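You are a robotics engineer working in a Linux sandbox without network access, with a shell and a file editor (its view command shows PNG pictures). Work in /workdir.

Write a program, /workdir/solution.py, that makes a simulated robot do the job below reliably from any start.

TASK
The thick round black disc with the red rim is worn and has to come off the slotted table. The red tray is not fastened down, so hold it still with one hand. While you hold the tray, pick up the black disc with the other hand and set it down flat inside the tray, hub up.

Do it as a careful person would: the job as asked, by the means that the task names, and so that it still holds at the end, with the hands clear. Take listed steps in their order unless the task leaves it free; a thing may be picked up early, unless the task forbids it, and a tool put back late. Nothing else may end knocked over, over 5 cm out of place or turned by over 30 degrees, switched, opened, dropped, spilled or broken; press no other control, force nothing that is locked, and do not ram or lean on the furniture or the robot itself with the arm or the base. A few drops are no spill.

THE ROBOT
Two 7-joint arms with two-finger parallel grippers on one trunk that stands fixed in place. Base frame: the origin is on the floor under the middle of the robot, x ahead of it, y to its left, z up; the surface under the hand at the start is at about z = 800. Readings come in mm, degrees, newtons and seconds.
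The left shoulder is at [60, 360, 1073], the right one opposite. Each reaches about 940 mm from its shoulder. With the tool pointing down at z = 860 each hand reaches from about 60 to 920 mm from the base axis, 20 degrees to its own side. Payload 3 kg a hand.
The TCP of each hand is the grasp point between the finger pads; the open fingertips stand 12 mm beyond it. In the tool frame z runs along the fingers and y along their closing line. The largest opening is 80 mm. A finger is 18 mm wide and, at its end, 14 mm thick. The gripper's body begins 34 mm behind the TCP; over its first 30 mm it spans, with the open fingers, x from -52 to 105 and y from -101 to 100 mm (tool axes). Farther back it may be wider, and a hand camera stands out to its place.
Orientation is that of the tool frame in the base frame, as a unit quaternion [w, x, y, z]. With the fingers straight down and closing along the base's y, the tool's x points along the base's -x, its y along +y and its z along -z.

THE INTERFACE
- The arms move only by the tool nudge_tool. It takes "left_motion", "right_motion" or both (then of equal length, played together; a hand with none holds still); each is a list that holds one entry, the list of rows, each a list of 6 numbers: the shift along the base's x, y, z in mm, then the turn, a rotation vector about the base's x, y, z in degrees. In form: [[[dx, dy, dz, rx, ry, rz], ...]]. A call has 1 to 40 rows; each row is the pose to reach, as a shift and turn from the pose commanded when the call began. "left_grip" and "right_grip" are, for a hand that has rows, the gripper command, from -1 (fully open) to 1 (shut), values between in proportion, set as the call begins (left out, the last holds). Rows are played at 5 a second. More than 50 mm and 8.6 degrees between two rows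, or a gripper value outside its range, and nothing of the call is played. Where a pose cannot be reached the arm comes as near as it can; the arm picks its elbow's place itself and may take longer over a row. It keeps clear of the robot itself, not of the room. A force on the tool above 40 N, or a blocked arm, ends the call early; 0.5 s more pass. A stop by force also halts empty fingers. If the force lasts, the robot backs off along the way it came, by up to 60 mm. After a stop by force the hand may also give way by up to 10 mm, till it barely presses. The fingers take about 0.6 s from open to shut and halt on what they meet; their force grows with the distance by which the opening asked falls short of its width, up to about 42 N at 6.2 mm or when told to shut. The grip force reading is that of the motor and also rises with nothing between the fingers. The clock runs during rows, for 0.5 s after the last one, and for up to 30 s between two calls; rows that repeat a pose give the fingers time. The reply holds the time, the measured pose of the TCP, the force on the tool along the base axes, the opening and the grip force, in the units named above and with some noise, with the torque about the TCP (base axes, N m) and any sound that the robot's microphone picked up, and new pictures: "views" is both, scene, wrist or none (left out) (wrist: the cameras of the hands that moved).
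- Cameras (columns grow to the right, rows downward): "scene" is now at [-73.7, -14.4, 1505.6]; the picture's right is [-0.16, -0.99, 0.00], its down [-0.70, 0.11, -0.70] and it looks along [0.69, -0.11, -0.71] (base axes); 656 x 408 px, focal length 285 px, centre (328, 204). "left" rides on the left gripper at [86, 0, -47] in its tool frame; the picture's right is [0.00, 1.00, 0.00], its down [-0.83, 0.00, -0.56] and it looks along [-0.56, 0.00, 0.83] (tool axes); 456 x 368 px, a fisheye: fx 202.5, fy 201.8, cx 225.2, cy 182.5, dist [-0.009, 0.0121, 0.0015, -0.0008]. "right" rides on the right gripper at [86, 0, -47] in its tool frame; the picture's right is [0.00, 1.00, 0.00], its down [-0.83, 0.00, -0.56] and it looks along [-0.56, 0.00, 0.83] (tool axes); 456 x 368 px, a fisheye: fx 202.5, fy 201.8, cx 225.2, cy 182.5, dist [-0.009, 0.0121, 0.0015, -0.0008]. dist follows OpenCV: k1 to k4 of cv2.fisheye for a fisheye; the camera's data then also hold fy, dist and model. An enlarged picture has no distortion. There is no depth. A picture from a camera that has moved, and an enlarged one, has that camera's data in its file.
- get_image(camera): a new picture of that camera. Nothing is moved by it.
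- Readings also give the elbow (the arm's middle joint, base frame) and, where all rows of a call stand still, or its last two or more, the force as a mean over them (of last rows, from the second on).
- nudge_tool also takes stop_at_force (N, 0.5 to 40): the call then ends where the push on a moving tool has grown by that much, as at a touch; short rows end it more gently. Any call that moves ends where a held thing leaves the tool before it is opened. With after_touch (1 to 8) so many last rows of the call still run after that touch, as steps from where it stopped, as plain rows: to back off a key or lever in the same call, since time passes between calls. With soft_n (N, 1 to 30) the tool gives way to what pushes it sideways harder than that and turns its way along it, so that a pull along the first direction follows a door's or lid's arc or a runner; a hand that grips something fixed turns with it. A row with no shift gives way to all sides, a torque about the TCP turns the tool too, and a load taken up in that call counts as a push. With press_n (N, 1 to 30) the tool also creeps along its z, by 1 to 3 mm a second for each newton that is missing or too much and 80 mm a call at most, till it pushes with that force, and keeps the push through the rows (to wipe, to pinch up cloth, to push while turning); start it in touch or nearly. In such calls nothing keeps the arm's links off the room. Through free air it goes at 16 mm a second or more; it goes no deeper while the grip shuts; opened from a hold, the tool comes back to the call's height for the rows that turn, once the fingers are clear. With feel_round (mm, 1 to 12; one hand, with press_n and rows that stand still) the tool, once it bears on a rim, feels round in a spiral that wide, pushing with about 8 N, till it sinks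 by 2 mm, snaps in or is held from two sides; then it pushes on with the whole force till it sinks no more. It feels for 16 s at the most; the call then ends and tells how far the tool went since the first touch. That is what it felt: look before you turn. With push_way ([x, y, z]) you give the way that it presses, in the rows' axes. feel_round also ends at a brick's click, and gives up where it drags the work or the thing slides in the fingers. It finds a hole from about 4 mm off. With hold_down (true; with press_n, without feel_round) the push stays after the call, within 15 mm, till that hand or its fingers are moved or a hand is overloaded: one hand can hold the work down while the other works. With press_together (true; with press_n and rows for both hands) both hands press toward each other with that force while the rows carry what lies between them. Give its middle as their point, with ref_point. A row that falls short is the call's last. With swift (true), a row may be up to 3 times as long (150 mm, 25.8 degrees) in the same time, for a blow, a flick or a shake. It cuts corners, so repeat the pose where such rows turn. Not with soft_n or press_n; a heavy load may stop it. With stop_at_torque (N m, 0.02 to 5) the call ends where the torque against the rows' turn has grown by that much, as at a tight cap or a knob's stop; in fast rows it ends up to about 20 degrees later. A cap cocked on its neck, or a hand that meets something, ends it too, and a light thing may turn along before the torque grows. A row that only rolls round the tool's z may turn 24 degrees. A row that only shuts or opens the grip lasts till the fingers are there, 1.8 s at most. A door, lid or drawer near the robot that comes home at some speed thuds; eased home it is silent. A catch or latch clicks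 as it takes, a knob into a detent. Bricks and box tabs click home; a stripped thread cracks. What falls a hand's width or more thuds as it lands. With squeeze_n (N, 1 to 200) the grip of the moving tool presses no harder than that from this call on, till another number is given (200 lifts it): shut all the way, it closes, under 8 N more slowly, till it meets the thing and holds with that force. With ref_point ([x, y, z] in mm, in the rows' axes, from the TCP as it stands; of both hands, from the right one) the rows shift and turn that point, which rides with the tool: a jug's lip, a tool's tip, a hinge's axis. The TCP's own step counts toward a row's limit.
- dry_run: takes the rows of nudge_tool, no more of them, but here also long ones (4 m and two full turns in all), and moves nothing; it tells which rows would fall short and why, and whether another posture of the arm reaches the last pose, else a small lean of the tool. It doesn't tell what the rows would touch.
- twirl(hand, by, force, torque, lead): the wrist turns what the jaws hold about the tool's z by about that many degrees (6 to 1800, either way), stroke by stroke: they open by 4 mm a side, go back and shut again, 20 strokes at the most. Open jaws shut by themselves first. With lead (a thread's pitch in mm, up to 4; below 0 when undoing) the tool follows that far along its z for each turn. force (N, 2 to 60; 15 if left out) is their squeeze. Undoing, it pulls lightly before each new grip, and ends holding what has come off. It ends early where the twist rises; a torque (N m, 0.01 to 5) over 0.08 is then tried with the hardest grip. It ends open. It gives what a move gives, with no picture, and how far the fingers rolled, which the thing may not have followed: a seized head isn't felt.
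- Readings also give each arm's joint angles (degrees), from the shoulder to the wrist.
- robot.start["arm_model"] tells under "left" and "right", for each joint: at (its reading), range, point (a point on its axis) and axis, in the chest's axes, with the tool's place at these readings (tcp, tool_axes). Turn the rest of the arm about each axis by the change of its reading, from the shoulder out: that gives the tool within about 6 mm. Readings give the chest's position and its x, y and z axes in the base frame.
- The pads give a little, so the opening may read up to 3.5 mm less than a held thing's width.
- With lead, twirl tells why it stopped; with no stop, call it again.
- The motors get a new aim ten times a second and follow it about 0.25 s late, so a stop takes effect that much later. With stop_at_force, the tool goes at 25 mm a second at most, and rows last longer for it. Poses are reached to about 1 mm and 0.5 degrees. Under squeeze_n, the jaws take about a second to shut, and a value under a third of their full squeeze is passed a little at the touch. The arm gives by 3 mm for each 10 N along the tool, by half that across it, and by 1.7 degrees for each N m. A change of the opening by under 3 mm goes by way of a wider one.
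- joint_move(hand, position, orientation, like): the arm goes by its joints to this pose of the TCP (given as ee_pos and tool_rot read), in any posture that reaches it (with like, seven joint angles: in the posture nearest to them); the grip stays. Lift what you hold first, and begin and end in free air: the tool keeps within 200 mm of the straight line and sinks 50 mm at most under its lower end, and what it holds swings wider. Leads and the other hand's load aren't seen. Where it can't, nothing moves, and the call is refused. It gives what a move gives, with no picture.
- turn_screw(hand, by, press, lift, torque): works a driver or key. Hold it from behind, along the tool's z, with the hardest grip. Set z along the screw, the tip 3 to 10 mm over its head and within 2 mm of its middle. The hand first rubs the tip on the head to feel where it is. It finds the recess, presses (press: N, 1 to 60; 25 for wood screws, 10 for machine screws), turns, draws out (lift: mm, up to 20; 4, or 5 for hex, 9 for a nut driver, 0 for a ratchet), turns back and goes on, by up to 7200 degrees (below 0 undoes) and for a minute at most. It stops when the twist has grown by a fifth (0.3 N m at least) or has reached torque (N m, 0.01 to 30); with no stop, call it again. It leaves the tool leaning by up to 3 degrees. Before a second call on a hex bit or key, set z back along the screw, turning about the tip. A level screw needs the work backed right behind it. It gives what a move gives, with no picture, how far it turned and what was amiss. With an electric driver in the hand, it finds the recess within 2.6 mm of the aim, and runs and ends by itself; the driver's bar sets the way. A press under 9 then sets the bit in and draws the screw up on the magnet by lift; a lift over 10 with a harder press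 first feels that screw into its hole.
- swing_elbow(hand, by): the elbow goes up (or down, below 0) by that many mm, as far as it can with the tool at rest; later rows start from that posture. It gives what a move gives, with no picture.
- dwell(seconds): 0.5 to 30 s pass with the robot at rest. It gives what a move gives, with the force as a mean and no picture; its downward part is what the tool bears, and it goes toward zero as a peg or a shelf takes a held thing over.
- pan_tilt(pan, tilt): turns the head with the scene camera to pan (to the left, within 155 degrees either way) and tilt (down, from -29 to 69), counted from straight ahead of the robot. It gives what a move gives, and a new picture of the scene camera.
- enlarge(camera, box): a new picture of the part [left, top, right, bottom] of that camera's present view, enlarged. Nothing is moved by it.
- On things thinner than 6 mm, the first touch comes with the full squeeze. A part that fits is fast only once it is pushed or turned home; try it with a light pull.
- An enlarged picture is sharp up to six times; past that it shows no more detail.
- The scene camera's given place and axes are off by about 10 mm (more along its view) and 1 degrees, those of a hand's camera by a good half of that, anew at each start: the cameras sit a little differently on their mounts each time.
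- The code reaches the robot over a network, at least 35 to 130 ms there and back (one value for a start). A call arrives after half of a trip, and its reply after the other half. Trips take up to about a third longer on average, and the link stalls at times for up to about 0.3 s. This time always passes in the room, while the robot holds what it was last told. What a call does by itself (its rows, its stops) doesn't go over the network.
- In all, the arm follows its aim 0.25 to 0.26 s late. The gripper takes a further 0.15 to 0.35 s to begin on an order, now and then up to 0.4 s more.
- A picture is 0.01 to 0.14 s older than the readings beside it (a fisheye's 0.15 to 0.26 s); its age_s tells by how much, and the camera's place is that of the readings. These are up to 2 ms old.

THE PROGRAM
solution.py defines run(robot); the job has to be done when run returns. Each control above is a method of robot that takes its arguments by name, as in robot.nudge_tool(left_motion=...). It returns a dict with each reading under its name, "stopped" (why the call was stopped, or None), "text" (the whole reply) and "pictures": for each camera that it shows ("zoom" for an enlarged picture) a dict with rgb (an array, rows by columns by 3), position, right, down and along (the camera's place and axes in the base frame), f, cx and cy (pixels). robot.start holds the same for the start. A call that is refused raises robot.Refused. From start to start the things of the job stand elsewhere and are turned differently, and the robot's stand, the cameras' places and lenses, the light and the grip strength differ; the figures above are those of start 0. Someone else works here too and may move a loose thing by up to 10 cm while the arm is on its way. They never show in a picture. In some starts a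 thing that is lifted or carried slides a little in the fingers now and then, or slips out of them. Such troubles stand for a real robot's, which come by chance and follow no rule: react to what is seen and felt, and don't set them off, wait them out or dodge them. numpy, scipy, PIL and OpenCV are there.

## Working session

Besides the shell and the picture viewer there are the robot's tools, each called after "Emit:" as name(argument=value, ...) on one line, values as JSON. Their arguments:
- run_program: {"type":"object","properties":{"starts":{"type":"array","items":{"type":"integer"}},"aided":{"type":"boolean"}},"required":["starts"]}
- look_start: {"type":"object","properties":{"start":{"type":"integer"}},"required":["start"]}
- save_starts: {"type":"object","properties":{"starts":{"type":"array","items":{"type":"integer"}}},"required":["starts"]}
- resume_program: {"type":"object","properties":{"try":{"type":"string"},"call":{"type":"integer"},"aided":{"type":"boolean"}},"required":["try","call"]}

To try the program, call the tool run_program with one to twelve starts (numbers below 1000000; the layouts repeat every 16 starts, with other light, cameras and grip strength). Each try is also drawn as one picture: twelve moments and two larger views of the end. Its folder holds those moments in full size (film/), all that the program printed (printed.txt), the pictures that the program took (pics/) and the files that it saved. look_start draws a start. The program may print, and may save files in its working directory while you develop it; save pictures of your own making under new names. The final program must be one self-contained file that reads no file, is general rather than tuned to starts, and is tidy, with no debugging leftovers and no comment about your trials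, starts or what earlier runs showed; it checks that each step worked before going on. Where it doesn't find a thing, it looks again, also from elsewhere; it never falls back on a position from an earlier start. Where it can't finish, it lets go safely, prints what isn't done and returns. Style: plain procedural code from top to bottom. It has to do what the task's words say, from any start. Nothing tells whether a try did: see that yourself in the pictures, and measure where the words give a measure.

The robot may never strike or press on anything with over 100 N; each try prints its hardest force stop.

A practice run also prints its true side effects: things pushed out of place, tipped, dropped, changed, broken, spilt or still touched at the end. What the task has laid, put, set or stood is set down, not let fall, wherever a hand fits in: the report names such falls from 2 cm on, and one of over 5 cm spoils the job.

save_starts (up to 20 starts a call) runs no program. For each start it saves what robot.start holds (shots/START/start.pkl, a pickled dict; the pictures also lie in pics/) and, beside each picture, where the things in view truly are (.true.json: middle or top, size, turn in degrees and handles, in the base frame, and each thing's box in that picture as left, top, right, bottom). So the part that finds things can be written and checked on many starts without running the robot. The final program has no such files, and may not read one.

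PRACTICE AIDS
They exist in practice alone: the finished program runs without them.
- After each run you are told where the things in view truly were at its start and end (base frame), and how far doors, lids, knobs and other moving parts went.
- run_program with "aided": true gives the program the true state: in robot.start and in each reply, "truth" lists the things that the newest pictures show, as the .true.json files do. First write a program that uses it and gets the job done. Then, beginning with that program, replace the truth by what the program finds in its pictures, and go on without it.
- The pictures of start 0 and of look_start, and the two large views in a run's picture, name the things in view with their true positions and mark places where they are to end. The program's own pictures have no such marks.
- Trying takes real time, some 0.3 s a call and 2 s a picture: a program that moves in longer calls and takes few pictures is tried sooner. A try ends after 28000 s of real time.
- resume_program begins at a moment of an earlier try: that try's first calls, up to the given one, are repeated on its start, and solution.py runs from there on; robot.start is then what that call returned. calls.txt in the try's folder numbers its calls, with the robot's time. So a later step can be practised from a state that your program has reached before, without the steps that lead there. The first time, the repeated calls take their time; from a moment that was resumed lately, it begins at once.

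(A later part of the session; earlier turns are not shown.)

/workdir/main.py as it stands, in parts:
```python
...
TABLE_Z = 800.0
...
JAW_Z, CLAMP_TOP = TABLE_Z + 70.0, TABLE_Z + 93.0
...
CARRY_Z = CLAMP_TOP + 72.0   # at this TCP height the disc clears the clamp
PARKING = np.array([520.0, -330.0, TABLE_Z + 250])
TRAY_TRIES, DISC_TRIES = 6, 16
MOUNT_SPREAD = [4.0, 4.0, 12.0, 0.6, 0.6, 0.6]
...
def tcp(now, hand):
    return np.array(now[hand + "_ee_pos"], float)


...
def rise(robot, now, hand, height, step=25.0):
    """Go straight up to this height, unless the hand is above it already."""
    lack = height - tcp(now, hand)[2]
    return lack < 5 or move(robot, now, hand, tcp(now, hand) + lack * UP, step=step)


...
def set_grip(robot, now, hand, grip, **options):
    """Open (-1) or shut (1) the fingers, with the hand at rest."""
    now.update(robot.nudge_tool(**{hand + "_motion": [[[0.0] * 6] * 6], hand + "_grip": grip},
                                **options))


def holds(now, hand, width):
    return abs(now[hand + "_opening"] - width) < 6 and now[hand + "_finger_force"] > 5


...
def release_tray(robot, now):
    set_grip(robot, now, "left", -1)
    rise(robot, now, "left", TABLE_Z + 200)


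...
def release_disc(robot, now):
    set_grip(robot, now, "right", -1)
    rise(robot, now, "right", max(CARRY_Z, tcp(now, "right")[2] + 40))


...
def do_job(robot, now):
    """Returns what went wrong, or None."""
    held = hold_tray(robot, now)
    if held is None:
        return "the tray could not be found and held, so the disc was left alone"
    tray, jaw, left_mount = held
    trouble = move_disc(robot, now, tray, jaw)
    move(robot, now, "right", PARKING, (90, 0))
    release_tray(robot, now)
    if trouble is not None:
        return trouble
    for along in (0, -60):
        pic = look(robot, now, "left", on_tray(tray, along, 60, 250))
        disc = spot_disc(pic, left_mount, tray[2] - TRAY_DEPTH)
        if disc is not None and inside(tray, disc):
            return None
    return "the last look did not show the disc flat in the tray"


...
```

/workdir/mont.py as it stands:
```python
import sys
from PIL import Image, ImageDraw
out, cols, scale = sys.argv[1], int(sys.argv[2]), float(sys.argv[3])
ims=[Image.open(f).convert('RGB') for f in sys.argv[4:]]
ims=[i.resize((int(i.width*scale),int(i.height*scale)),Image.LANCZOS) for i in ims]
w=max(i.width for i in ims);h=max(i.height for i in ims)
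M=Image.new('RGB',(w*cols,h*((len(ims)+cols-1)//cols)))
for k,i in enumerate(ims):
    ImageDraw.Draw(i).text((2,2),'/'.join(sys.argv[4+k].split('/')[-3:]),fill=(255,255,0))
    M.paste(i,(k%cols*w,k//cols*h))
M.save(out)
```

View /workdir/runs/014_start112/film.png

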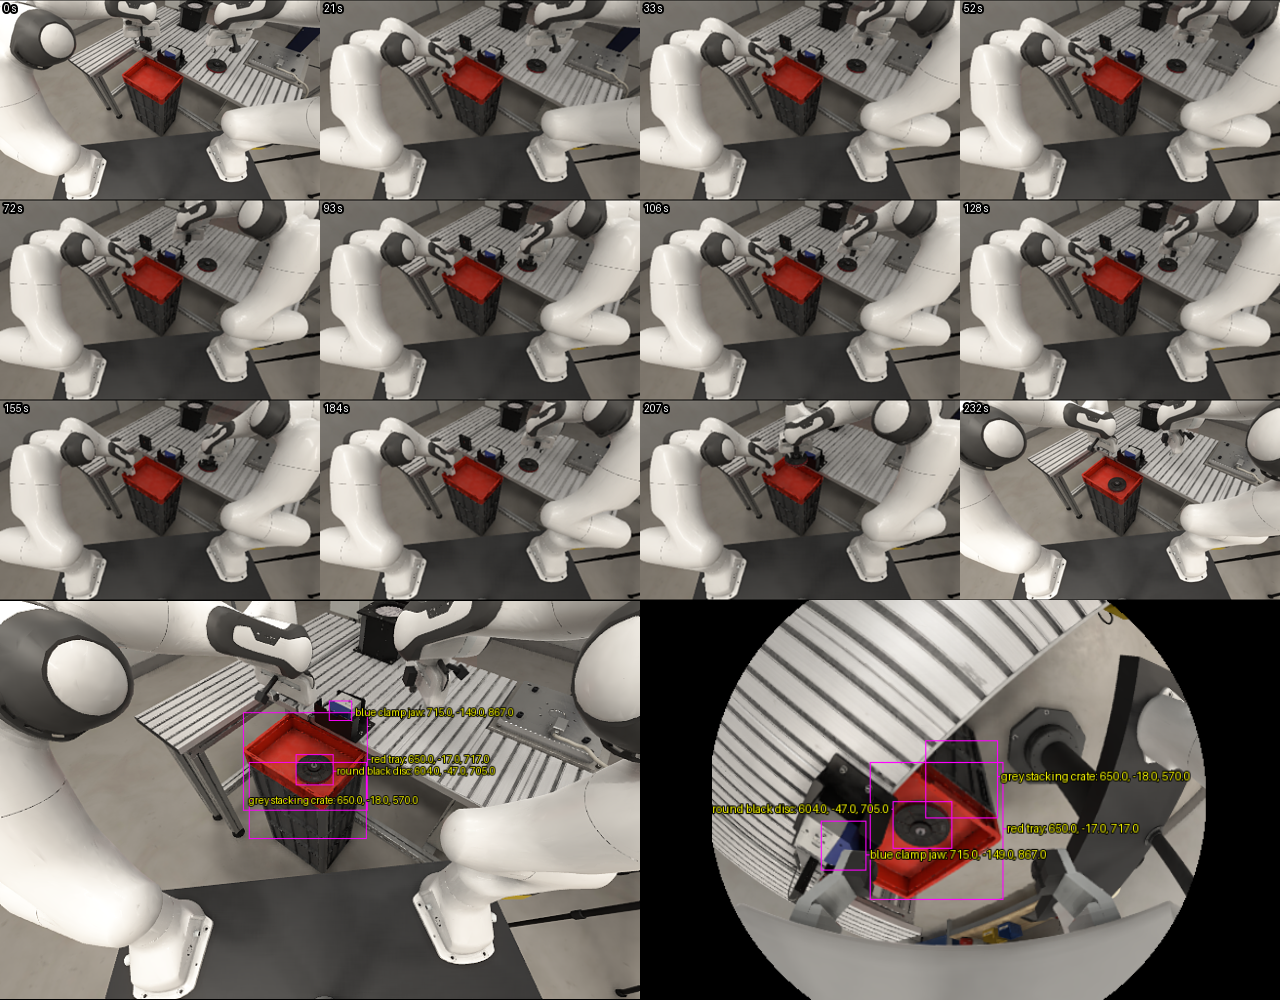

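```bash
cd /workdir && ls runs/014_start112 && cut -c1-260 runs/014_start112/calls.txt
```

```text
calls.txt
film
film.png
pics
printed.txt
solution.py
1 2.4 s nudge_tool
2 8.5 s nudge_tool
3 12.2 s nudge_tool
4 15.0 s nudge_tool
5 17.0 s nudge_tool
6 20.6 s nudge_tool
7 23.2 s nudge_tool
8 24.4 s nudge_tool
9 26.9 s nudge_tool
10 31.9 s nudge_tool
11 33.4 s nudge_tool
12 38.1 s nudge_tool
13 39.6 s nudge_tool
14 42.9 s nudge_tool
15 44.1 s nudge_tool
16 46.4 s nudge_tool
17 48.4 s nudge_tool
18 51.0 s nudge_tool
19 52.4 s nudge_tool
20 53.6 s nudge_tool
21 55.0 s nudge_tool
22 59.7 s nudge_tool
23 61.2 s nudge_tool
24 64.5 s nudge_tool
25 65.7 s nudge_tool
26 67.9 s nudge_tool
27 70.3 s nudge_tool
28 72.3 s nudge_tool
29 74.8 s nudge_tool
30 76.2 s nudge_tool
31 77.4 s nudge_tool
32 79.7 s nudge_tool
33 84.4 s nudge_tool
34 86.0 s nudge_tool
35 89.1 s nudge_tool
36 90.4 s nudge_tool
37 92.6 s nudge_tool
38 94.7 s nudge_tool
39 97.3 s nudge_tool
40 98.7 s nudge_tool
41 99.9 s nudge_tool
42 101.2 s nudge_tool
43 105.9 s nudge_tool
44 107.5 s nudge_tool
45 110.6 s nudge_tool
46 111.8 s nudge_tool
47 114.0 s nudge_tool
48 117.0 s nudge_tool
49 119.4 s nudge_tool
50 120.8 s nudge_tool
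51 122.0 s nudge_tool
52 123.5 s nudge_tool
53 128.2 s nudge_tool
54 129.7 s nudge_tool
55 133.2 s nudge_tool
56 134.4 s nudge_tool
57 136.6 s nudge_tool
58 138.5 s nudge_tool
59 141.1 s nudge_tool
60 142.5 s nudge_tool
61 143.7 s nudge_tool
62 145.1 s nudge_tool
63 149.8 s nudge_tool
64 151.4 s nudge_tool
65 154.7 s nudge_tool
66 155.9 s nudge_tool
67 158.2 s nudge_tool
68 160.2 s nudge_tool
69 162.9 s nudge_tool
70 164.3 s nudge_tool
71 165.5 s nudge_tool
72 166.8 s nudge_tool
73 171.5 s nudge_tool
74 173.0 s nudge_tool
75 176.3 s nudge_tool
76 177.5 s nudge_tool
77 179.7 s nudge_tool
78 181.7 s nudge_tool
79 184.3 s nudge_tool
80 185.8 s nudge_tool
81 187.0 s nudge_tool
82 188.3 s nudge_tool
83 192.9 s nudge_tool
84 194.4 s nudge_tool
85 197.6 s nudge_tool
86 198.9 s nudge_tool
87 201.1 s nudge_tool
88 203.5 s nudge_tool
89 206.7 s nudge_tool
90 209.1 s nudge_tool
91 212.9 s nudge_tool
92 215.1 s nudge_tool
93 218.2 s nudge_tool
94 219.4 s nudge_tool
95 223.9 s nudge_tool
96 226.5 s nudge_tool
97 229.7 s nudge_tool
98 231.9 s nudge_tool
```

```bash
cd /workdir && cat devwrap.py && cat main.py devwrap.py > solution.py
```

```text
# ---- development wrapper
_run = run
_LOG = open("log.txt", "w")
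def _log(*a):
    print(*a, file=_LOG, flush=True)
def _logged(name):
    f = globals()[name]
    def g(*a, **k):
        r = f(*a, **k)
        with np.printoptions(precision=1, suppress=True, linewidth=200):
            if name == "fit":
                _log("     fit", a[3].__name__, r[0], r[1] if len(a[0]) > 1 else "", [(int(s[:-24].sum()), int(e[:-24].sum()), int(s[-24:].sum()), int(e[-24:].sum())) if len(s) == 96 else [(int(s[i:i+30].sum()), int(e[i:i+30].sum())) for i in (0, 30, 60)] for s, e in r[2]])
            elif name == "grip_angles":
                _log("==", name, np.array(r[:4]).tolist() if r else r)
            else:
                _log("==", name, r)
        return r
    globals()[name] = g
for _n in ("fit", "grip_disc", "set_down", "find_disc", "hold_tray", "grip_angles", "carry_disc", "measure_tray", "grip_tray"):
    _logged(_n)
def run(robot):
    class R:
        start = robot.start; Refused = robot.Refused; n = 0
        def __getattr__(self, name):
            def call(**k):
                r = getattr(robot, name)(**k); R.n += 1
                h = "left" if "left_motion" in k else "right"
                tr = [(o["centre"], o["tilt"]) for o in r.get("truth", []) if o["name"] == ("round black disc" if h == "right" else "red tray") and "centre" in o]
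                ex = [l[:110] for l in r["text"].split("\n") if not l.startswith(("left_", "right_", "chest", "head", "t:")) and "allow" not in l]
                _log(R.n, r["t"], h, r[h + "_ee_pos"], "F", r.get(h + "_mean force", r[h + "_force"]), "op", r[h + "_opening"], r[h + "_finger_force"], tr[:1] or "", ex or "")
                return r
            return call
    _run(R())
```

Emit:
run_program(starts=[112], aided=true)

```text
start 112: the program ran to its end; ended at 121 s after 47 calls; force stops 0; side effects: none; picture: runs/015_start112/film.png
truly, at the start (base frame, mm): red tray middle [649.0, -19.0, 717.0], turned 137.0 degrees; round black disc middle [640.0, -503.0, 821.0], turned -140.0 degrees; red tray top [649.0, -19.0, 684.0], turned 137.0 degrees; blue clamp jaw middle [715.0, -149.0, 867.0], slid to 0.0 (shut 0.0, open 5.0); worn sanding disc middle [640.0, -503.0, 800.0], turned -95.0 degrees
truly, at the end (base frame, mm): red tray middle [650.0, -18.0, 717.0], turned 137.0 degrees; round black disc middle [605.0, -47.0, 705.0], turned -122.0 degrees; red tray top [650.0, -18.0, 684.0], turned 137.0 degrees; blue clamp jaw middle [715.0, -149.0, 867.0], slid to 0.0 (shut 0.0, open 5.0); grey stacking crate middle [650.0, -19.0, 570.0], turned 137.0 degrees
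truly, parts that move: blue clamp jaw slides from 0 (shut) to 5 (open) mm: 0 at the start, 0 to 0 on the way, 0 at the end
The disc slipped out of the fingers.
The disc slipped out of the fingers.
Done: the disc lies in the tray, hub up.
```

```bash
cd /workdir && ls runs/014_start112/pics | grep png | tr '\n' ' '; echo; grep -v "fit " runs/015_start112/log.txt | cut -c1-230 | sed -n 1,90p; cat runs/014_start112/pics/$(ls runs/014_start112/pics | grep json | sed -n 14p)
```

```text
000_left.png 000_right.png 000_scene.png 001_left.png 002_left.png 004_left.png 007_left.png 010_left.png 011_right.png 012_right.png 014_right.png 017_right.png 020_right.png 028_right.png 030_right.png 033_right.png 042_right.png 045_right.png 048_right.png 056_right.png 058_right.png 061_right.png 069_right.png 071_right.png 074_right.png 081_right.png 084_right.png 086_right.png 094_right.png 096_right.png 099_right.png 106_right.png 108_right.png 111_right.png 122_right.png 127_left.png 
1 2.4 left [544.9, -38.6, 1041.2] F [-0.37, -0.33, -0.06] op 80.0 0.1 [([649.0, -19.0, 717.0], 0)] 
2 8.5 left [668.4, 62.7, 1039.1] F [-0.12, 0.19, -0.08] op 80.0 0.0 [([649.0, -19.0, 717.0], 0)] 
3 12.2 left [633.7, -3.6, 1039.6] F [-0.26, -0.09, 0.19] op 80.0 0.1 [([649.0, -19.0, 717.0], 0)] 
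== measure_tray (array([647.2, -17.9, 753.7, 136.9]), array([ 722. , -149.3,  870. ]), array([-1. ,  0.7, -2.3,  0.2, -0.1,  0.3]))
4 14.9 left [703.8, 190.8, 953.3] F [0.36, 0.43, -0.35] op 80.0 0.0 [([649.0, -19.0, 717.0], 0)] 
5 16.9 left [701.7, 188.2, 808.0] F [0.17, 0.04, -0.54] op 80.0 0.1 [([649.0, -19.0, 717.0], 0)] 
6 20.5 left [704.8, 190.7, 745.0] F [0.2, -0.41, -0.12] op 80.0 0.0 [([649.0, -19.0, 717.0], 0)] 
7 23.4 left [704.8, 190.4, 745.1] F [0.29, -0.66, 0.11] op 18.2 26.1 [([650.0, -18.0, 717.0], 0)] 
== grip_tray [647.4 -16.4 753.7 137.1]
== hold_tray (array([647.4, -16.4, 753.7, 137.1]), array([ 722. , -149.3,  870. ]), array([-1. ,  0.7, -2.3,  0.2, -0.1,  0.3]))
8 24.6 right [471.0, -383.5, 1072.1] F [-0.09, -0.18, -0.17] op 80.0 0.1 [([640.0, -503.0, 821.0], 0)] 
== find_disc [ 634.5 -509.   789.2]
== grip_angles [[159.55581362559457, 0.0], [137.05581362559457, 0.0], [182.05581362559457, 0.0], [114.55581362559457, 0.0]]
9 27.2 right [634.1, -507.7, 966.0] F [0.66, -0.36, -0.14] op 80.0 0.1 [([640.0, -503.0, 821.0], 0)] 
10 32.1 right [637.5, -510.2, 964.1] F [0.28, -0.35, -0.1] op 80.0 0.1 [([640.0, -503.0, 821.0], 0)] 
11 33.6 right [640.0, -503.2, 964.6] F [-0.21, 0.12, 0.0] op 80.0 0.1 [([640.0, -503.0, 821.0], 0)] 
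12 38.3 right [639.2, -505.7, 871.8] F [0.19, -0.07, -0.09] op 80.0 0.1 [([640.0, -503.0, 821.0], 0)] 
13 39.8 right [639.3, -504.7, 861.7] F [0.34, -0.17, -0.18] op 80.0 0.1 [([640.0, -503.0, 821.0], 0)] 
14 43.1 right [639.5, -503.8, 828.6] F [0.4, 0.3, 0.6] op 80.0 0.0 [([640.0, -503.0, 820.0], 0)] ['stopped in row 14 (right hand): the force on the tool changed by as much as was asked; the commanded pose now ']
15 44.3 right [639.5, -503.9, 828.7] F [0.05, -0.24, 0.32] op 80.0 0.0 [([640.0, -503.0, 821.0], 0)] 
16 46.5 right [639.5, -504.1, 828.7] F [-0.02, 0.16, 0.21] op 53.6 26.0 [([640.0, -504.0, 821.0], 0)] 
== grip_disc [ 639.6 -504.8  799.2]
17 48.8 right [638.2, -504.1, 957.1] F [-0.8, 0.3, 0.6] op 0.2 19.8 [([640.0, -504.0, 821.0], 0)] ['stopped in row 8 (right hand): the held thing left the tool; the commanded pose is now the measured one']
== carry_disc False
18 51.4 right [638.2, -504.2, 956.6] F [0.03, 0.14, -0.13] op 80.1 0.0 [([640.0, -504.0, 821.0], 0)] 
19 52.8 right [637.1, -504.0, 997.9] F [-0.08, -0.07, 0.24] op 80.1 0.0 [([640.0, -504.0, 821.0], 0)] 
20 54.0 right [638.3, -504.2, 997.7] F [0.0, -0.15, -0.01] op 80.1 0.0 [([640.0, -504.0, 821.0], 0)] 
== find_disc [ 639.8 -505.8  798.5]
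== grip_angles [[159.55581362559457, 0.0], [137.05581362559457, 0.0], [182.05581362559457, 0.0], [114.55581362559457, 0.0]]
21 55.3 right [638.5, -506.2, 965.1] F [0.21, -0.02, -0.25] op 80.1 0.0 [([640.0, -504.0, 821.0], 0)] 
22 60.0 right [638.2, -507.6, 871.6] F [-0.06, 0.02, -0.11] op 80.1 0.2 [([640.0, -504.0, 821.0], 0)] 
23 61.5 right [639.6, -505.3, 861.6] F [-0.14, 0.09, 0.11] op 80.1 0.0 [([640.0, -504.0, 821.0], 0)] 
24 64.7 right [640.5, -504.7, 828.7] F [0.0, 0.7, -0.3] op 80.1 0.1 [([640.0, -505.0, 821.0], 0)] ['stopped in row 13 (right hand): the force on the tool changed by as much as was asked; the commanded pose now ']
25 65.9 right [640.4, -507.1, 828.9] F [-0.36, -0.39, -0.05] op 80.1 0.0 [([640.0, -505.0, 821.0], 0)] 
26 68.1 right [640.4, -507.0, 828.9] F [-0.07, -0.2, 0.11] op 53.0 26.0 [([639.0, -507.0, 821.0], 0)] 
== grip_disc [ 639.3 -507.1  798.9]
27 70.0 right [639.2, -507.3, 929.9] F [-1.2, 0.2, 0.9] op 0.0 7.3 [([638.0, -507.0, 821.0], 0)] ['stopped in row 7 (right hand): the held thing left the tool; the commanded pose is now the measured one']
== carry_disc False
28 72.6 right [639.4, -506.7, 929.2] F [0.21, -0.21, -0.02] op 79.4 0.0 [([638.0, -507.0, 821.0], 0)] 
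29 74.0 right [640.0, -506.8, 969.3] F [-0.2, -0.18, 0.41] op 79.4 0.0 [([638.0, -507.0, 821.0], 0)] 
30 75.3 right [640.0, -506.9, 969.3] F [0.26, 0.04, 0.4] op 79.4 0.1 [([638.0, -507.0, 821.0], 0)] 
== find_disc [ 637.7 -508.5  798.4]
== grip_angles [[159.55581362559457, 0.0], [137.05581362559457, 0.0], [182.05581362559457, 0.0], [114.55581362559457, 0.0]]
31 76.6 right [637.2, -508.1, 965.1] F [-0.01, -0.27, 0.01] op 79.4 0.1 [([638.0, -507.0, 821.0], 0)] 
32 81.3 right [637.3, -508.3, 871.6] F [0.18, -0.24, -0.28] op 79.4 0.0 [([638.0, -507.0, 821.0], 0)] 
33 82.8 right [637.5, -508.7, 861.0] F [-0.12, -0.07, -0.12] op 79.4 0.0 [([638.0, -507.0, 821.0], 0)] 
34 86.1 right [637.4, -510.7, 828.7] F [-1.1, -0.4, -0.1] op 79.5 0.2 [([639.0, -507.0, 821.0], 0)] ['stopped in row 14 (right hand): the force on the tool changed by as much as was asked; the commanded pose now ']
35 87.4 right [637.6, -508.3, 828.6] F [-0.24, -0.3, 0.11] op 79.4 0.0 [([639.0, -507.0, 821.0], 0)] 
36 89.6 right [637.6, -508.4, 828.6] F [0.08, 0.08, 0.19] op 53.1 25.8 [([638.0, -508.0, 821.0], 0)] 
== grip_disc [ 637.7 -509.5  799. ]
37 92.0 right [638.5, -508.1, 965.7] F [0.01, 0.03, -1.17] op 53.1 26.0 [([639.0, -508.0, 957.0], 0)] 
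38 95.4 right [605.5, -48.4, 963.7] F [-0.19, 0.45, -1.39] op 52.5 24.4 [([606.0, -49.0, 952.0], 0)] 
39 97.8 right [604.3, -47.9, 757.6] F [0.11, -0.01, -1.75] op 52.5 25.0 [([605.0, -48.0, 746.0], 0)] 
40 101.7 right [604.3, -46.7, 716.5] F [-1.0, 0.3, -0.7] op 52.5 24.8 [([605.0, -47.0, 705.0], 0)] ['stopped in row 17 (right hand): the force on the tool changed by as much as was asked; the commanded pose now ']
== set_down True
== carry_disc True
41 103.9 right [604.1, -47.7, 716.3] F [0.13, 0.22, 0.15] op 79.7 0.2 [([605.0, -48.0, 705.0], 0)] 
42 107.0 right [603.9, -47.9, 965.0] F [-0.2, -0.18, 0.41] op 79.7 0.0 [([605.0, -48.0, 705.0], 0)] 
43 108.2 right [603.9, -47.9, 964.9] F [0.08, -0.1, 0.01] op 79.7 0.1 [([605.0, -48.0, 705.0], 0)] 
== find_disc [604.3 -48.2 682.7]
44 112.5 right [519.9, -328.6, 1050.1] F [0.19, -0.36, 0.15] op 79.7 0.0 [([605.0, -48.0, 705.0], 0)] 
45 115.2 left [704.4, 190.8, 745.5] F [-0.16, 0.07, 0.06] op 79.8 0.1 [([650.0, -18.0, 717.0], 0)] 
46 118.4 left [703.1, 192.6, 1000.6] F [0.03, -0.01, 0.28] op 79.8 0.0 [([650.0, -18.0, 717.0], 0)] 
47 120.6 left [604.8, 22.0, 1003.1] F [-0.22, -0.47, -0.07] op 79.8 0.1 [([650.0, -18.0, 717.0], 0)] 
{"position": [717.6, -533.9, 1029.3], "right": [-0.3494, -0.937, -0.0043], "down": [-0.7764, 0.2869, 0.5612], "along": [-0.5245, 0.1995, -0.8277], "f": 202.5, "cx": 225.2, "cy": 182.5, "fy": 201.8, "dist": [-0.009, 0.0121, 0.0015, -0.0008], "model": "fisheye", "age_s": 0.202}
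```

```bash
cd /workdir && cat > solution.py <<'EOF'
def run(robot):
    print("\n".join(l for l in robot.start["text"].split("\n") if not l.startswith(("left_", "chest", "head", "right_joint", "right_elbow")))[:900])
EOF
python mont.py /tmp/m112.png 6 0.55 runs/014_start112/pics/0{17,20,28,30,33,42,45,48,56,58,61,69,71,74,81,84,86,94}_right.png
```

```text
(no output)
```

Emit:
resume_program(try="runs/014_start112", call=48)

```text
start 112: the program ran to its end; ended at 116 s after 0 calls; force stops 0; side effects: red tray is still touched; picture: runs/016_start112/film.png
truly, at the start (base frame, mm): red tray middle [649.0, -19.0, 717.0], turned 137.0 degrees; round black disc middle [640.0, -503.0, 821.0], turned -140.0 degrees; red tray top [649.0, -19.0, 684.0], turned 137.0 degrees; blue clamp jaw middle [715.0, -149.0, 867.0], slid to 0.0 (shut 0.0, open 5.0); worn sanding disc middle [640.0, -503.0, 800.0], turned -95.0 degrees
truly, at the end (base frame, mm): red tray middle [650.0, -17.0, 717.0], turned 137.0 degrees; round black disc middle [662.0, -439.0, 821.0], turned -140.0 degrees; red tray top [650.0, -17.0, 684.0], turned 137.0 degrees; worn sanding disc middle [662.0, -439.0, 800.0], turned -95.0 degrees; grey stacking crate middle [650.0, -19.0, 570.0], turned 137.0 degrees; blue clamp jaw middle [715.0, -149.0, 867.0], slid to 0.0 (shut 0.0, open 5.0)
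truly, parts that move: blue clamp jaw slides from 0 (shut) to 5 (open) mm: 0 at the start, 0 to 0 on the way, 0 at the end
t: 115.9
right_ee_pos: [659.0, -438.1, 964.7]
right_tool_rot: [0.0, 0.985, -0.175, 0.001]
right_force: [-0.2, -0.5, -0.3]
right_mean force: [-0.26, 0.0, 0.28]
right_torque: [0.01, 0.0, 0.03]
right_opening: 0.0
right_finger_force: 20.8
right joints allow a turn about the tool's z of: [290.0, -50.0]
heard: thud
stopped in row 9 (right hand): the held thing left the tool; the commanded pose is now the measured one
```

View /tmp/m112.png

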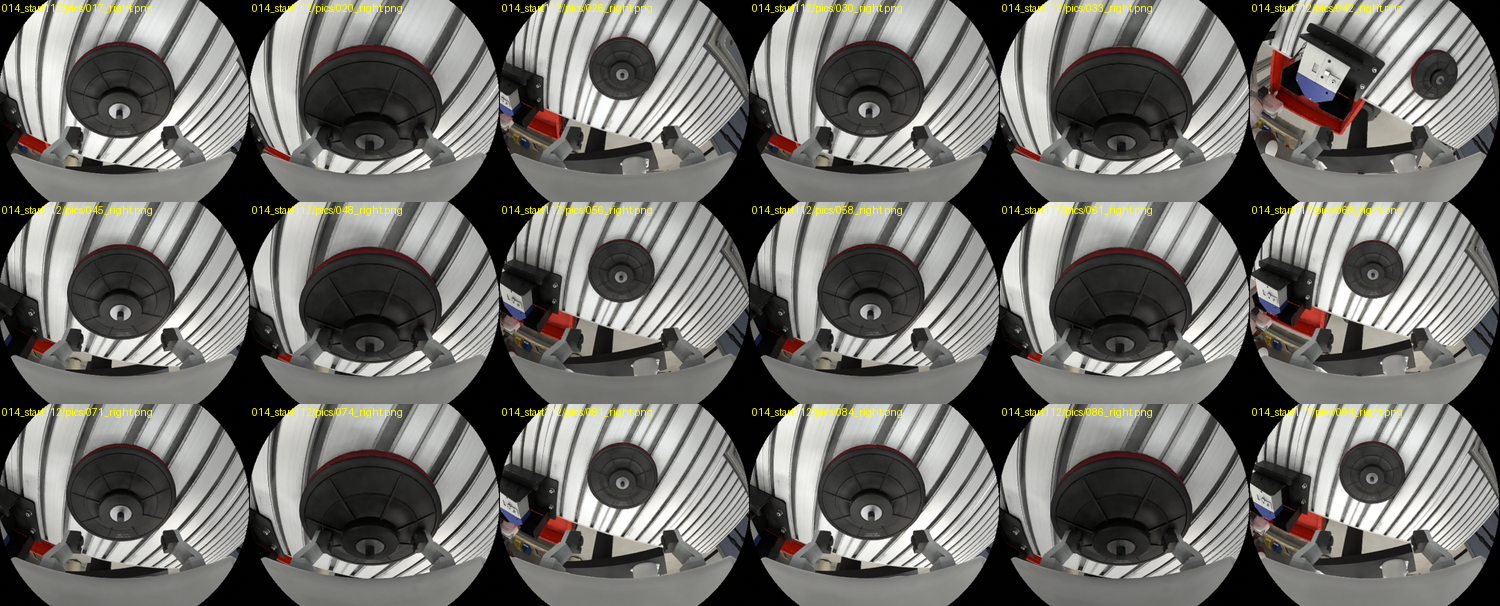

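```bash
cd /workdir && for d in runs/*; do n=$(grep -c slipped $d/printed.txt 2>/dev/null); echo -n "$(basename $d):$n "; done; echo; for r in 00{1..9} 01{0..3}; do f=$(ls -d runs/${r}_* 2>/dev/null | head -1); [ -n "$f" ] && echo $f $(wc -l < $f/solution.py); done; for f in runs/0{08,09,10,11}_*/log.txt; do echo $f $(grep -c "left the tool" $f) $(grep -B1 "== grip_disc \[" $f | grep " op " | sed 's/.* op \([0-9.]*\) \([0-9.]*\).*/\1:\2/' | tr '\n' ' '); done
```

```text
002_start1: 003_start0:0 004_start0:0 005_start0:0 006_start15:0 007_start0:0 007_start1:0 008_start0:0 008_start1:0 009_start2:0 009_start3:0 009_start4:0 009_start5:0 009_start6:0 009_start7:0 010_start10:0 010_start11:1 010_start12:1 010_start13:0 010_start14:0 010_start15:0 010_start8:2 010_start9:0 011_start15:1 011_start16:0 011_start19:0 011_start20:0 011_start31:0 011_start47:0 012_start10:1 012_start16:1 012_start17:1 012_start19:2 012_start2:1 012_start24:2 012_start27:4 012_start4:1 012_start5:1 012_start6:1 012_start7:1 012_start9:1 013_start10:1 013_start14:1 013_start19:2 013_start4:1 013_start5:1 013_start6:1 013_start7:1 013_start9:1 014_start112:7 014_start113:0 014_start114:3 014_start115:2 014_start116:0 014_start117:0 014_start118:0 014_start119:0 014_start120:3 014_start121:0 014_start122:0 014_start127:0 015_start112:2 016_start112:0 
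runs/002_start1
runs/003_start0 45
runs/004_start0 57
runs/005_start0 39
runs/006_start15 62
runs/007_start0 591
runs/008_start0 588
runs/009_start2 588
runs/010_start10 686
runs/011_start15 702
runs/012_start10 725
runs/013_start10 748
runs/008_*/log.txt
runs/009_*/log.txt
runs/010_start10/log.txt 0
runs/010_start11/log.txt 1
runs/010_start12/log.txt 1
runs/010_start13/log.txt 0
runs/010_start14/log.txt 0
runs/010_start15/log.txt 0
runs/010_start8/log.txt 2
runs/010_start9/log.txt 0
runs/011_start15/log.txt 1
runs/011_start16/log.txt 0
runs/011_start19/log.txt 0
runs/011_start20/log.txt 0
runs/011_start31/log.txt 0
runs/011_start47/log.txt 0bash: runs/002_start1/solution.py: No such file or directory
grep: runs/008_*/log.txt: No such file or directory
grep: runs/008_*/log.txt: No such file or directory
grep: runs/009_*/log.txt: No such file or directory
grep: runs/009_*/log.txt: No such file or directory
```

Emit:
resume_program(try="runs/014_start112", call=28)

```text
start 112: the program ran to its end; ended at 72 s after 0 calls; force stops 0; side effects: red tray is still touched; picture: runs/017_start112/film.png
truly, at the start (base frame, mm): red tray middle [649.0, -19.0, 717.0], turned 137.0 degrees; round black disc middle [640.0, -503.0, 821.0], turned -140.0 degrees; red tray top [649.0, -19.0, 684.0], turned 137.0 degrees; blue clamp jaw middle [715.0, -149.0, 867.0], slid to 0.0 (shut 0.0, open 5.0); worn sanding disc middle [640.0, -503.0, 800.0], turned -95.0 degrees
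truly, at the end (base frame, mm): red tray middle [650.0, -17.0, 717.0], turned 137.0 degrees; round black disc middle [662.0, -437.0, 821.0], turned -140.0 degrees; red tray top [650.0, -17.0, 684.0], turned 137.0 degrees; blue clamp jaw middle [715.0, -149.0, 867.0], slid to 0.0 (shut 0.0, open 5.0); worn sanding disc middle [662.0, -437.0, 800.0], turned -95.0 degrees; grey stacking crate middle [650.0, -19.0, 570.0], turned 137.0 degrees
truly, parts that move: blue clamp jaw slides from 0 (shut) to 5 (open) mm: 0 at the start, 0 to 0 on the way, 0 at the end
t: 72.0
right_ee_pos: [706.6, -262.3, 965.3]
right_tool_rot: [0.001, 0.996, -0.085, -0.002]
right_force: [-0.7, 1.7, -1.4]
right_torque: [-0.18, -0.08, -0.01]
right_opening: 0.0
right_finger_force: 19.5
right joints allow a turn about the tool's z of: [290.0, -80.0]
heard: thud
stopped in row 7 (right hand): the held thing left the tool; the commanded pose is now the measured one
```

Emit:
resume_program(try="runs/014_start112", call=91)

```text
start 112: the program ran to its end; ended at 216 s after 0 calls; force stops 0; side effects: red tray is still touched; picture: runs/018_start112/film.png
truly, at the start (base frame, mm): red tray middle [649.0, -19.0, 717.0], turned 137.0 degrees; round black disc middle [640.0, -503.0, 821.0], turned -140.0 degrees; red tray top [649.0, -19.0, 684.0], turned 137.0 degrees; blue clamp jaw middle [715.0, -149.0, 867.0], slid to 0.0 (shut 0.0, open 5.0); worn sanding disc middle [640.0, -503.0, 800.0], turned -95.0 degrees
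truly, at the end (base frame, mm): red tray middle [650.0, -17.0, 717.0], turned 137.0 degrees; round black disc middle [659.0, -443.0, 821.0], turned -140.0 degrees; red tray top [650.0, -17.0, 684.0], turned 137.0 degrees; grey stacking crate middle [650.0, -19.0, 570.0], turned 137.0 degrees; grey stacking crate middle [649.0, -19.0, 344.0], turned 137.0 degrees
truly, parts that move: blue clamp jaw slides from 0 (shut) to 5 (open) mm: 0 at the start, 0 to 0 on the way, 0 at the end
t: 215.8
right_ee_pos: [607.7, -47.8, 745.6]
right_tool_rot: [0.002, 1.0, 0.019, -0.01]
right_force: [-0.2, -0.5, -0.3]
right_mean force: [-0.07, 0.02, 0.0]
right_torque: [0.01, 0.0, 0.03]
right_opening: 0.0
right_finger_force: 20.8
right joints allow a turn about the tool's z of: [300.0, -90.0]
```

```bash
cd /workdir && python - <<'EOF'
import glob,re
for f in sorted(glob.glob('runs/01[0-5]_*/log.txt')):
    L=[l for l in open(f) if not l.strip().startswith('fit')]
    out=[]
    for i,l in enumerate(L):
        if l.startswith('== grip_disc [') :
            p=L[i-1]; m=re.search(r' op ([\d.]+) ([\d.]+)',p)
            z=re.search(r'right \[[^,]+, [^,]+, ([\d.]+)\]',p)
            n=L[i+1]; m2=re.search(r' op ([\d.]+) ([\d.]+)',n)
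            tz=re.search(r'\(\[[^,]+, [^,]+, ([\d.]+)\], (\d+)',n); z2=re.search(r'right \[[^,]+, [^,]+, ([\d.]+)\]',n)
            row=re.search(r'row (\d+)',n)
            if m and m2: out.append(f"{m[1]}/{m[2]}N z{z[1]} -> {m2[1]}"+(f" SLIP r{row[1]}" if 'left the tool' in n else (f" off{float(z2[1])-float(tz[1]):.0f}" if tz else '')))
    print(f[5:-8],' | '.join(out))
EOF
```

```text
010_start10 
010_start11 
010_start12 
010_start13 
010_start14 
010_start15 
010_start8 
010_start9 
011_start15 
011_start16 
011_start19 
011_start20 
011_start31 
011_start47 
012_start10 
012_start16 
012_start17 
012_start19 
012_start2 
012_start24 
012_start27 
012_start4 
012_start5 
012_start6 
012_start7 
012_start9 
013_start10 53.9/29.6N z828.5 -> 53.9 off8 | 53.4/29.6N z926.9 -> 53.4 off10
013_start14 53.9/31.9N z828.5 -> 53.6 off8 | 53.5/31.9N z713.6 -> 53.5 off8
013_start19 52.9/29.2N z829.5 -> 0.1 SLIP r6 | 53.0/29.3N z829.6 -> 53.0 off9 | 52.7/29.5N z924.9 -> 52.7 off12
013_start4 53.1/25.0N z828.7 -> 53.1 off8 | 52.7/25.2N z927.2 -> 52.7 off13
013_start5 53.5/44.2N z828.6 -> 53.5 off8 | 53.3/43.7N z924.0 -> 53.3 off10
013_start6 53.9/29.7N z828.6 -> 53.9 off8 | 53.3/29.2N z919.6 -> 53.3 off10
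013_start7 52.9/43.9N z828.5 -> 52.9 off8 | 52.8/44.1N z922.9 -> 52.8 off11
013_start9 53.7/21.1N z828.7 -> 53.7 off8 | 53.6/20.9N z713.5 -> 53.6 off9
015_start112 53.6/26.0N z828.7 -> 0.2 SLIP r8 | 53.0/26.0N z828.9 -> 0.0 SLIP r7 | 53.1/25.8N z828.6 -> 53.1 off9
```

```bash
cd /workdir && awk '{printf "%s:%.1f ", $1, $2-p; p=$2}' runs/014_start115/calls.txt; echo; ls runs/014_start115/pics | grep png | tr '\n' ' '; python mont.py /tmp/m115.png 6 0.55 $(ls runs/014_start115/pics/*_right.png)
```

```text
1:2.4 2:6.0 3:3.7 4:2.7 5:2.0 6:3.5 7:2.8 8:1.2 9:2.3 10:4.9 11:1.7 12:4.6 13:1.5 14:3.4 15:1.2 16:2.2 17:2.3 18:1.6 19:3.3 20:2.5 21:2.0 22:1.2 23:2.2 24:4.6 25:1.6 26:3.0 27:1.2 28:2.2 29:2.4 30:1.8 31:2.5 32:1.4 33:1.2 34:3.0 35:2.0 36:1.6 37:3.0 38:1.9 39:1.4 40:1.1 41:3.2 42:1.6 43:1.9 44:1.7 45:2.9 46:1.2 47:2.4 48:1.5 49:2.4 50:2.3 51:4.2 52:2.2 53:3.0 54:1.1 55:4.3 56:2.6 57:3.2 58:2.1 
000_left.png 000_right.png 000_scene.png 001_left.png 002_left.png 004_left.png 007_left.png 010_left.png 011_right.png 012_right.png 014_right.png 017_right.png 020_right.png 030_right.png 033_right.png 036_right.png 045_right.png 048_right.png 051_right.png 055_right.png 059_right.png 061_right.png 073_right.png 078_left.png 
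```

View /tmp/m115.png

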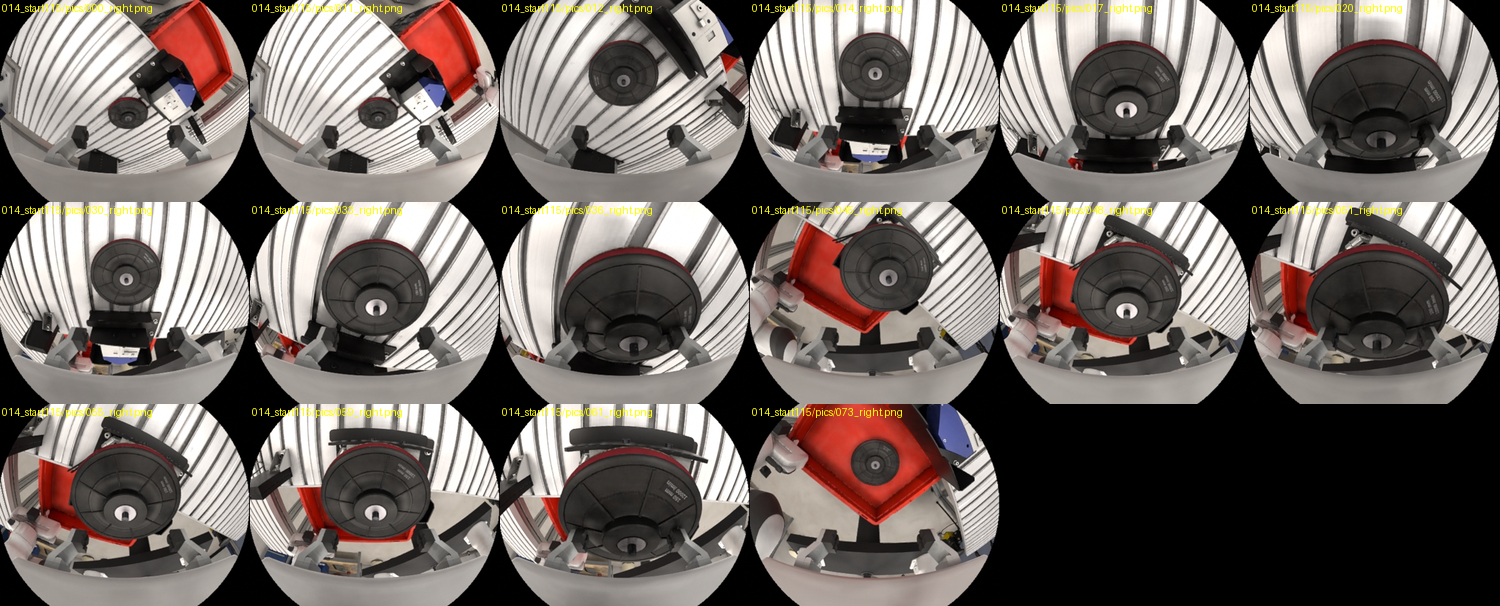

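```bash
cd /workdir && cp main.py main_v3.py && python - <<'EOF'
s=open('main.py').read()
def rep(a,b):
    global s
    assert s.count(a)==1,(a,s.count(a))
    s=s.replace(a,b)
rep("TRAY_TRIES, DISC_TRIES = 6, 16","TRAY_TRIES, DISC_TRIES = 6, 25")
rep('''def holds(now, hand, width):
''','''def let_go(robot, now, hand, height):
    """Open the fingers, asking again if they stay narrow, then go straight up to this height."""
    for _ in range(3):
        set_grip(robot, now, hand, -1)
        if now[hand + "_opening"] > 70:
            break
    rise(robot, now, hand, height)


def holds(now, hand, width):
''')
rep('''    set_grip(robot, now, "left", -1)
    rise(robot, now, "left", TABLE_Z + 200)
''','''    let_go(robot, now, "left", TABLE_Z + 200)
''')
rep('''    set_grip(robot, now, "right", -1)
    rise(robot, now, "right", max(CARRY_Z, tcp(now, "right")[2] + 40))
''','''    let_go(robot, now, "right", max(CARRY_Z, tcp(now, "right")[2] + 40))
''')
rep('''    if trouble is not None:
        return trouble
    for along in (0, -60):
''','''    if trouble is not None:
        return trouble
    if min(tcp(now, "left")[2], tcp(now, "right")[2]) < CLAMP_TOP + 40:
        return "a hand did not get clear"
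    for along in (0, -60):
''')
open('main.py','w').write(s)
EOF
cp main.py solution.py && python -c "import solution" && awk 'length>100' solution.py | wc -l; python -m pyflakes solution.py 2>&1 | head; md5sum solution.py
```

```text
0
python3.13: No module named pyflakes
c80156fa609d1432126b574c4ba17a52  solution.py
```

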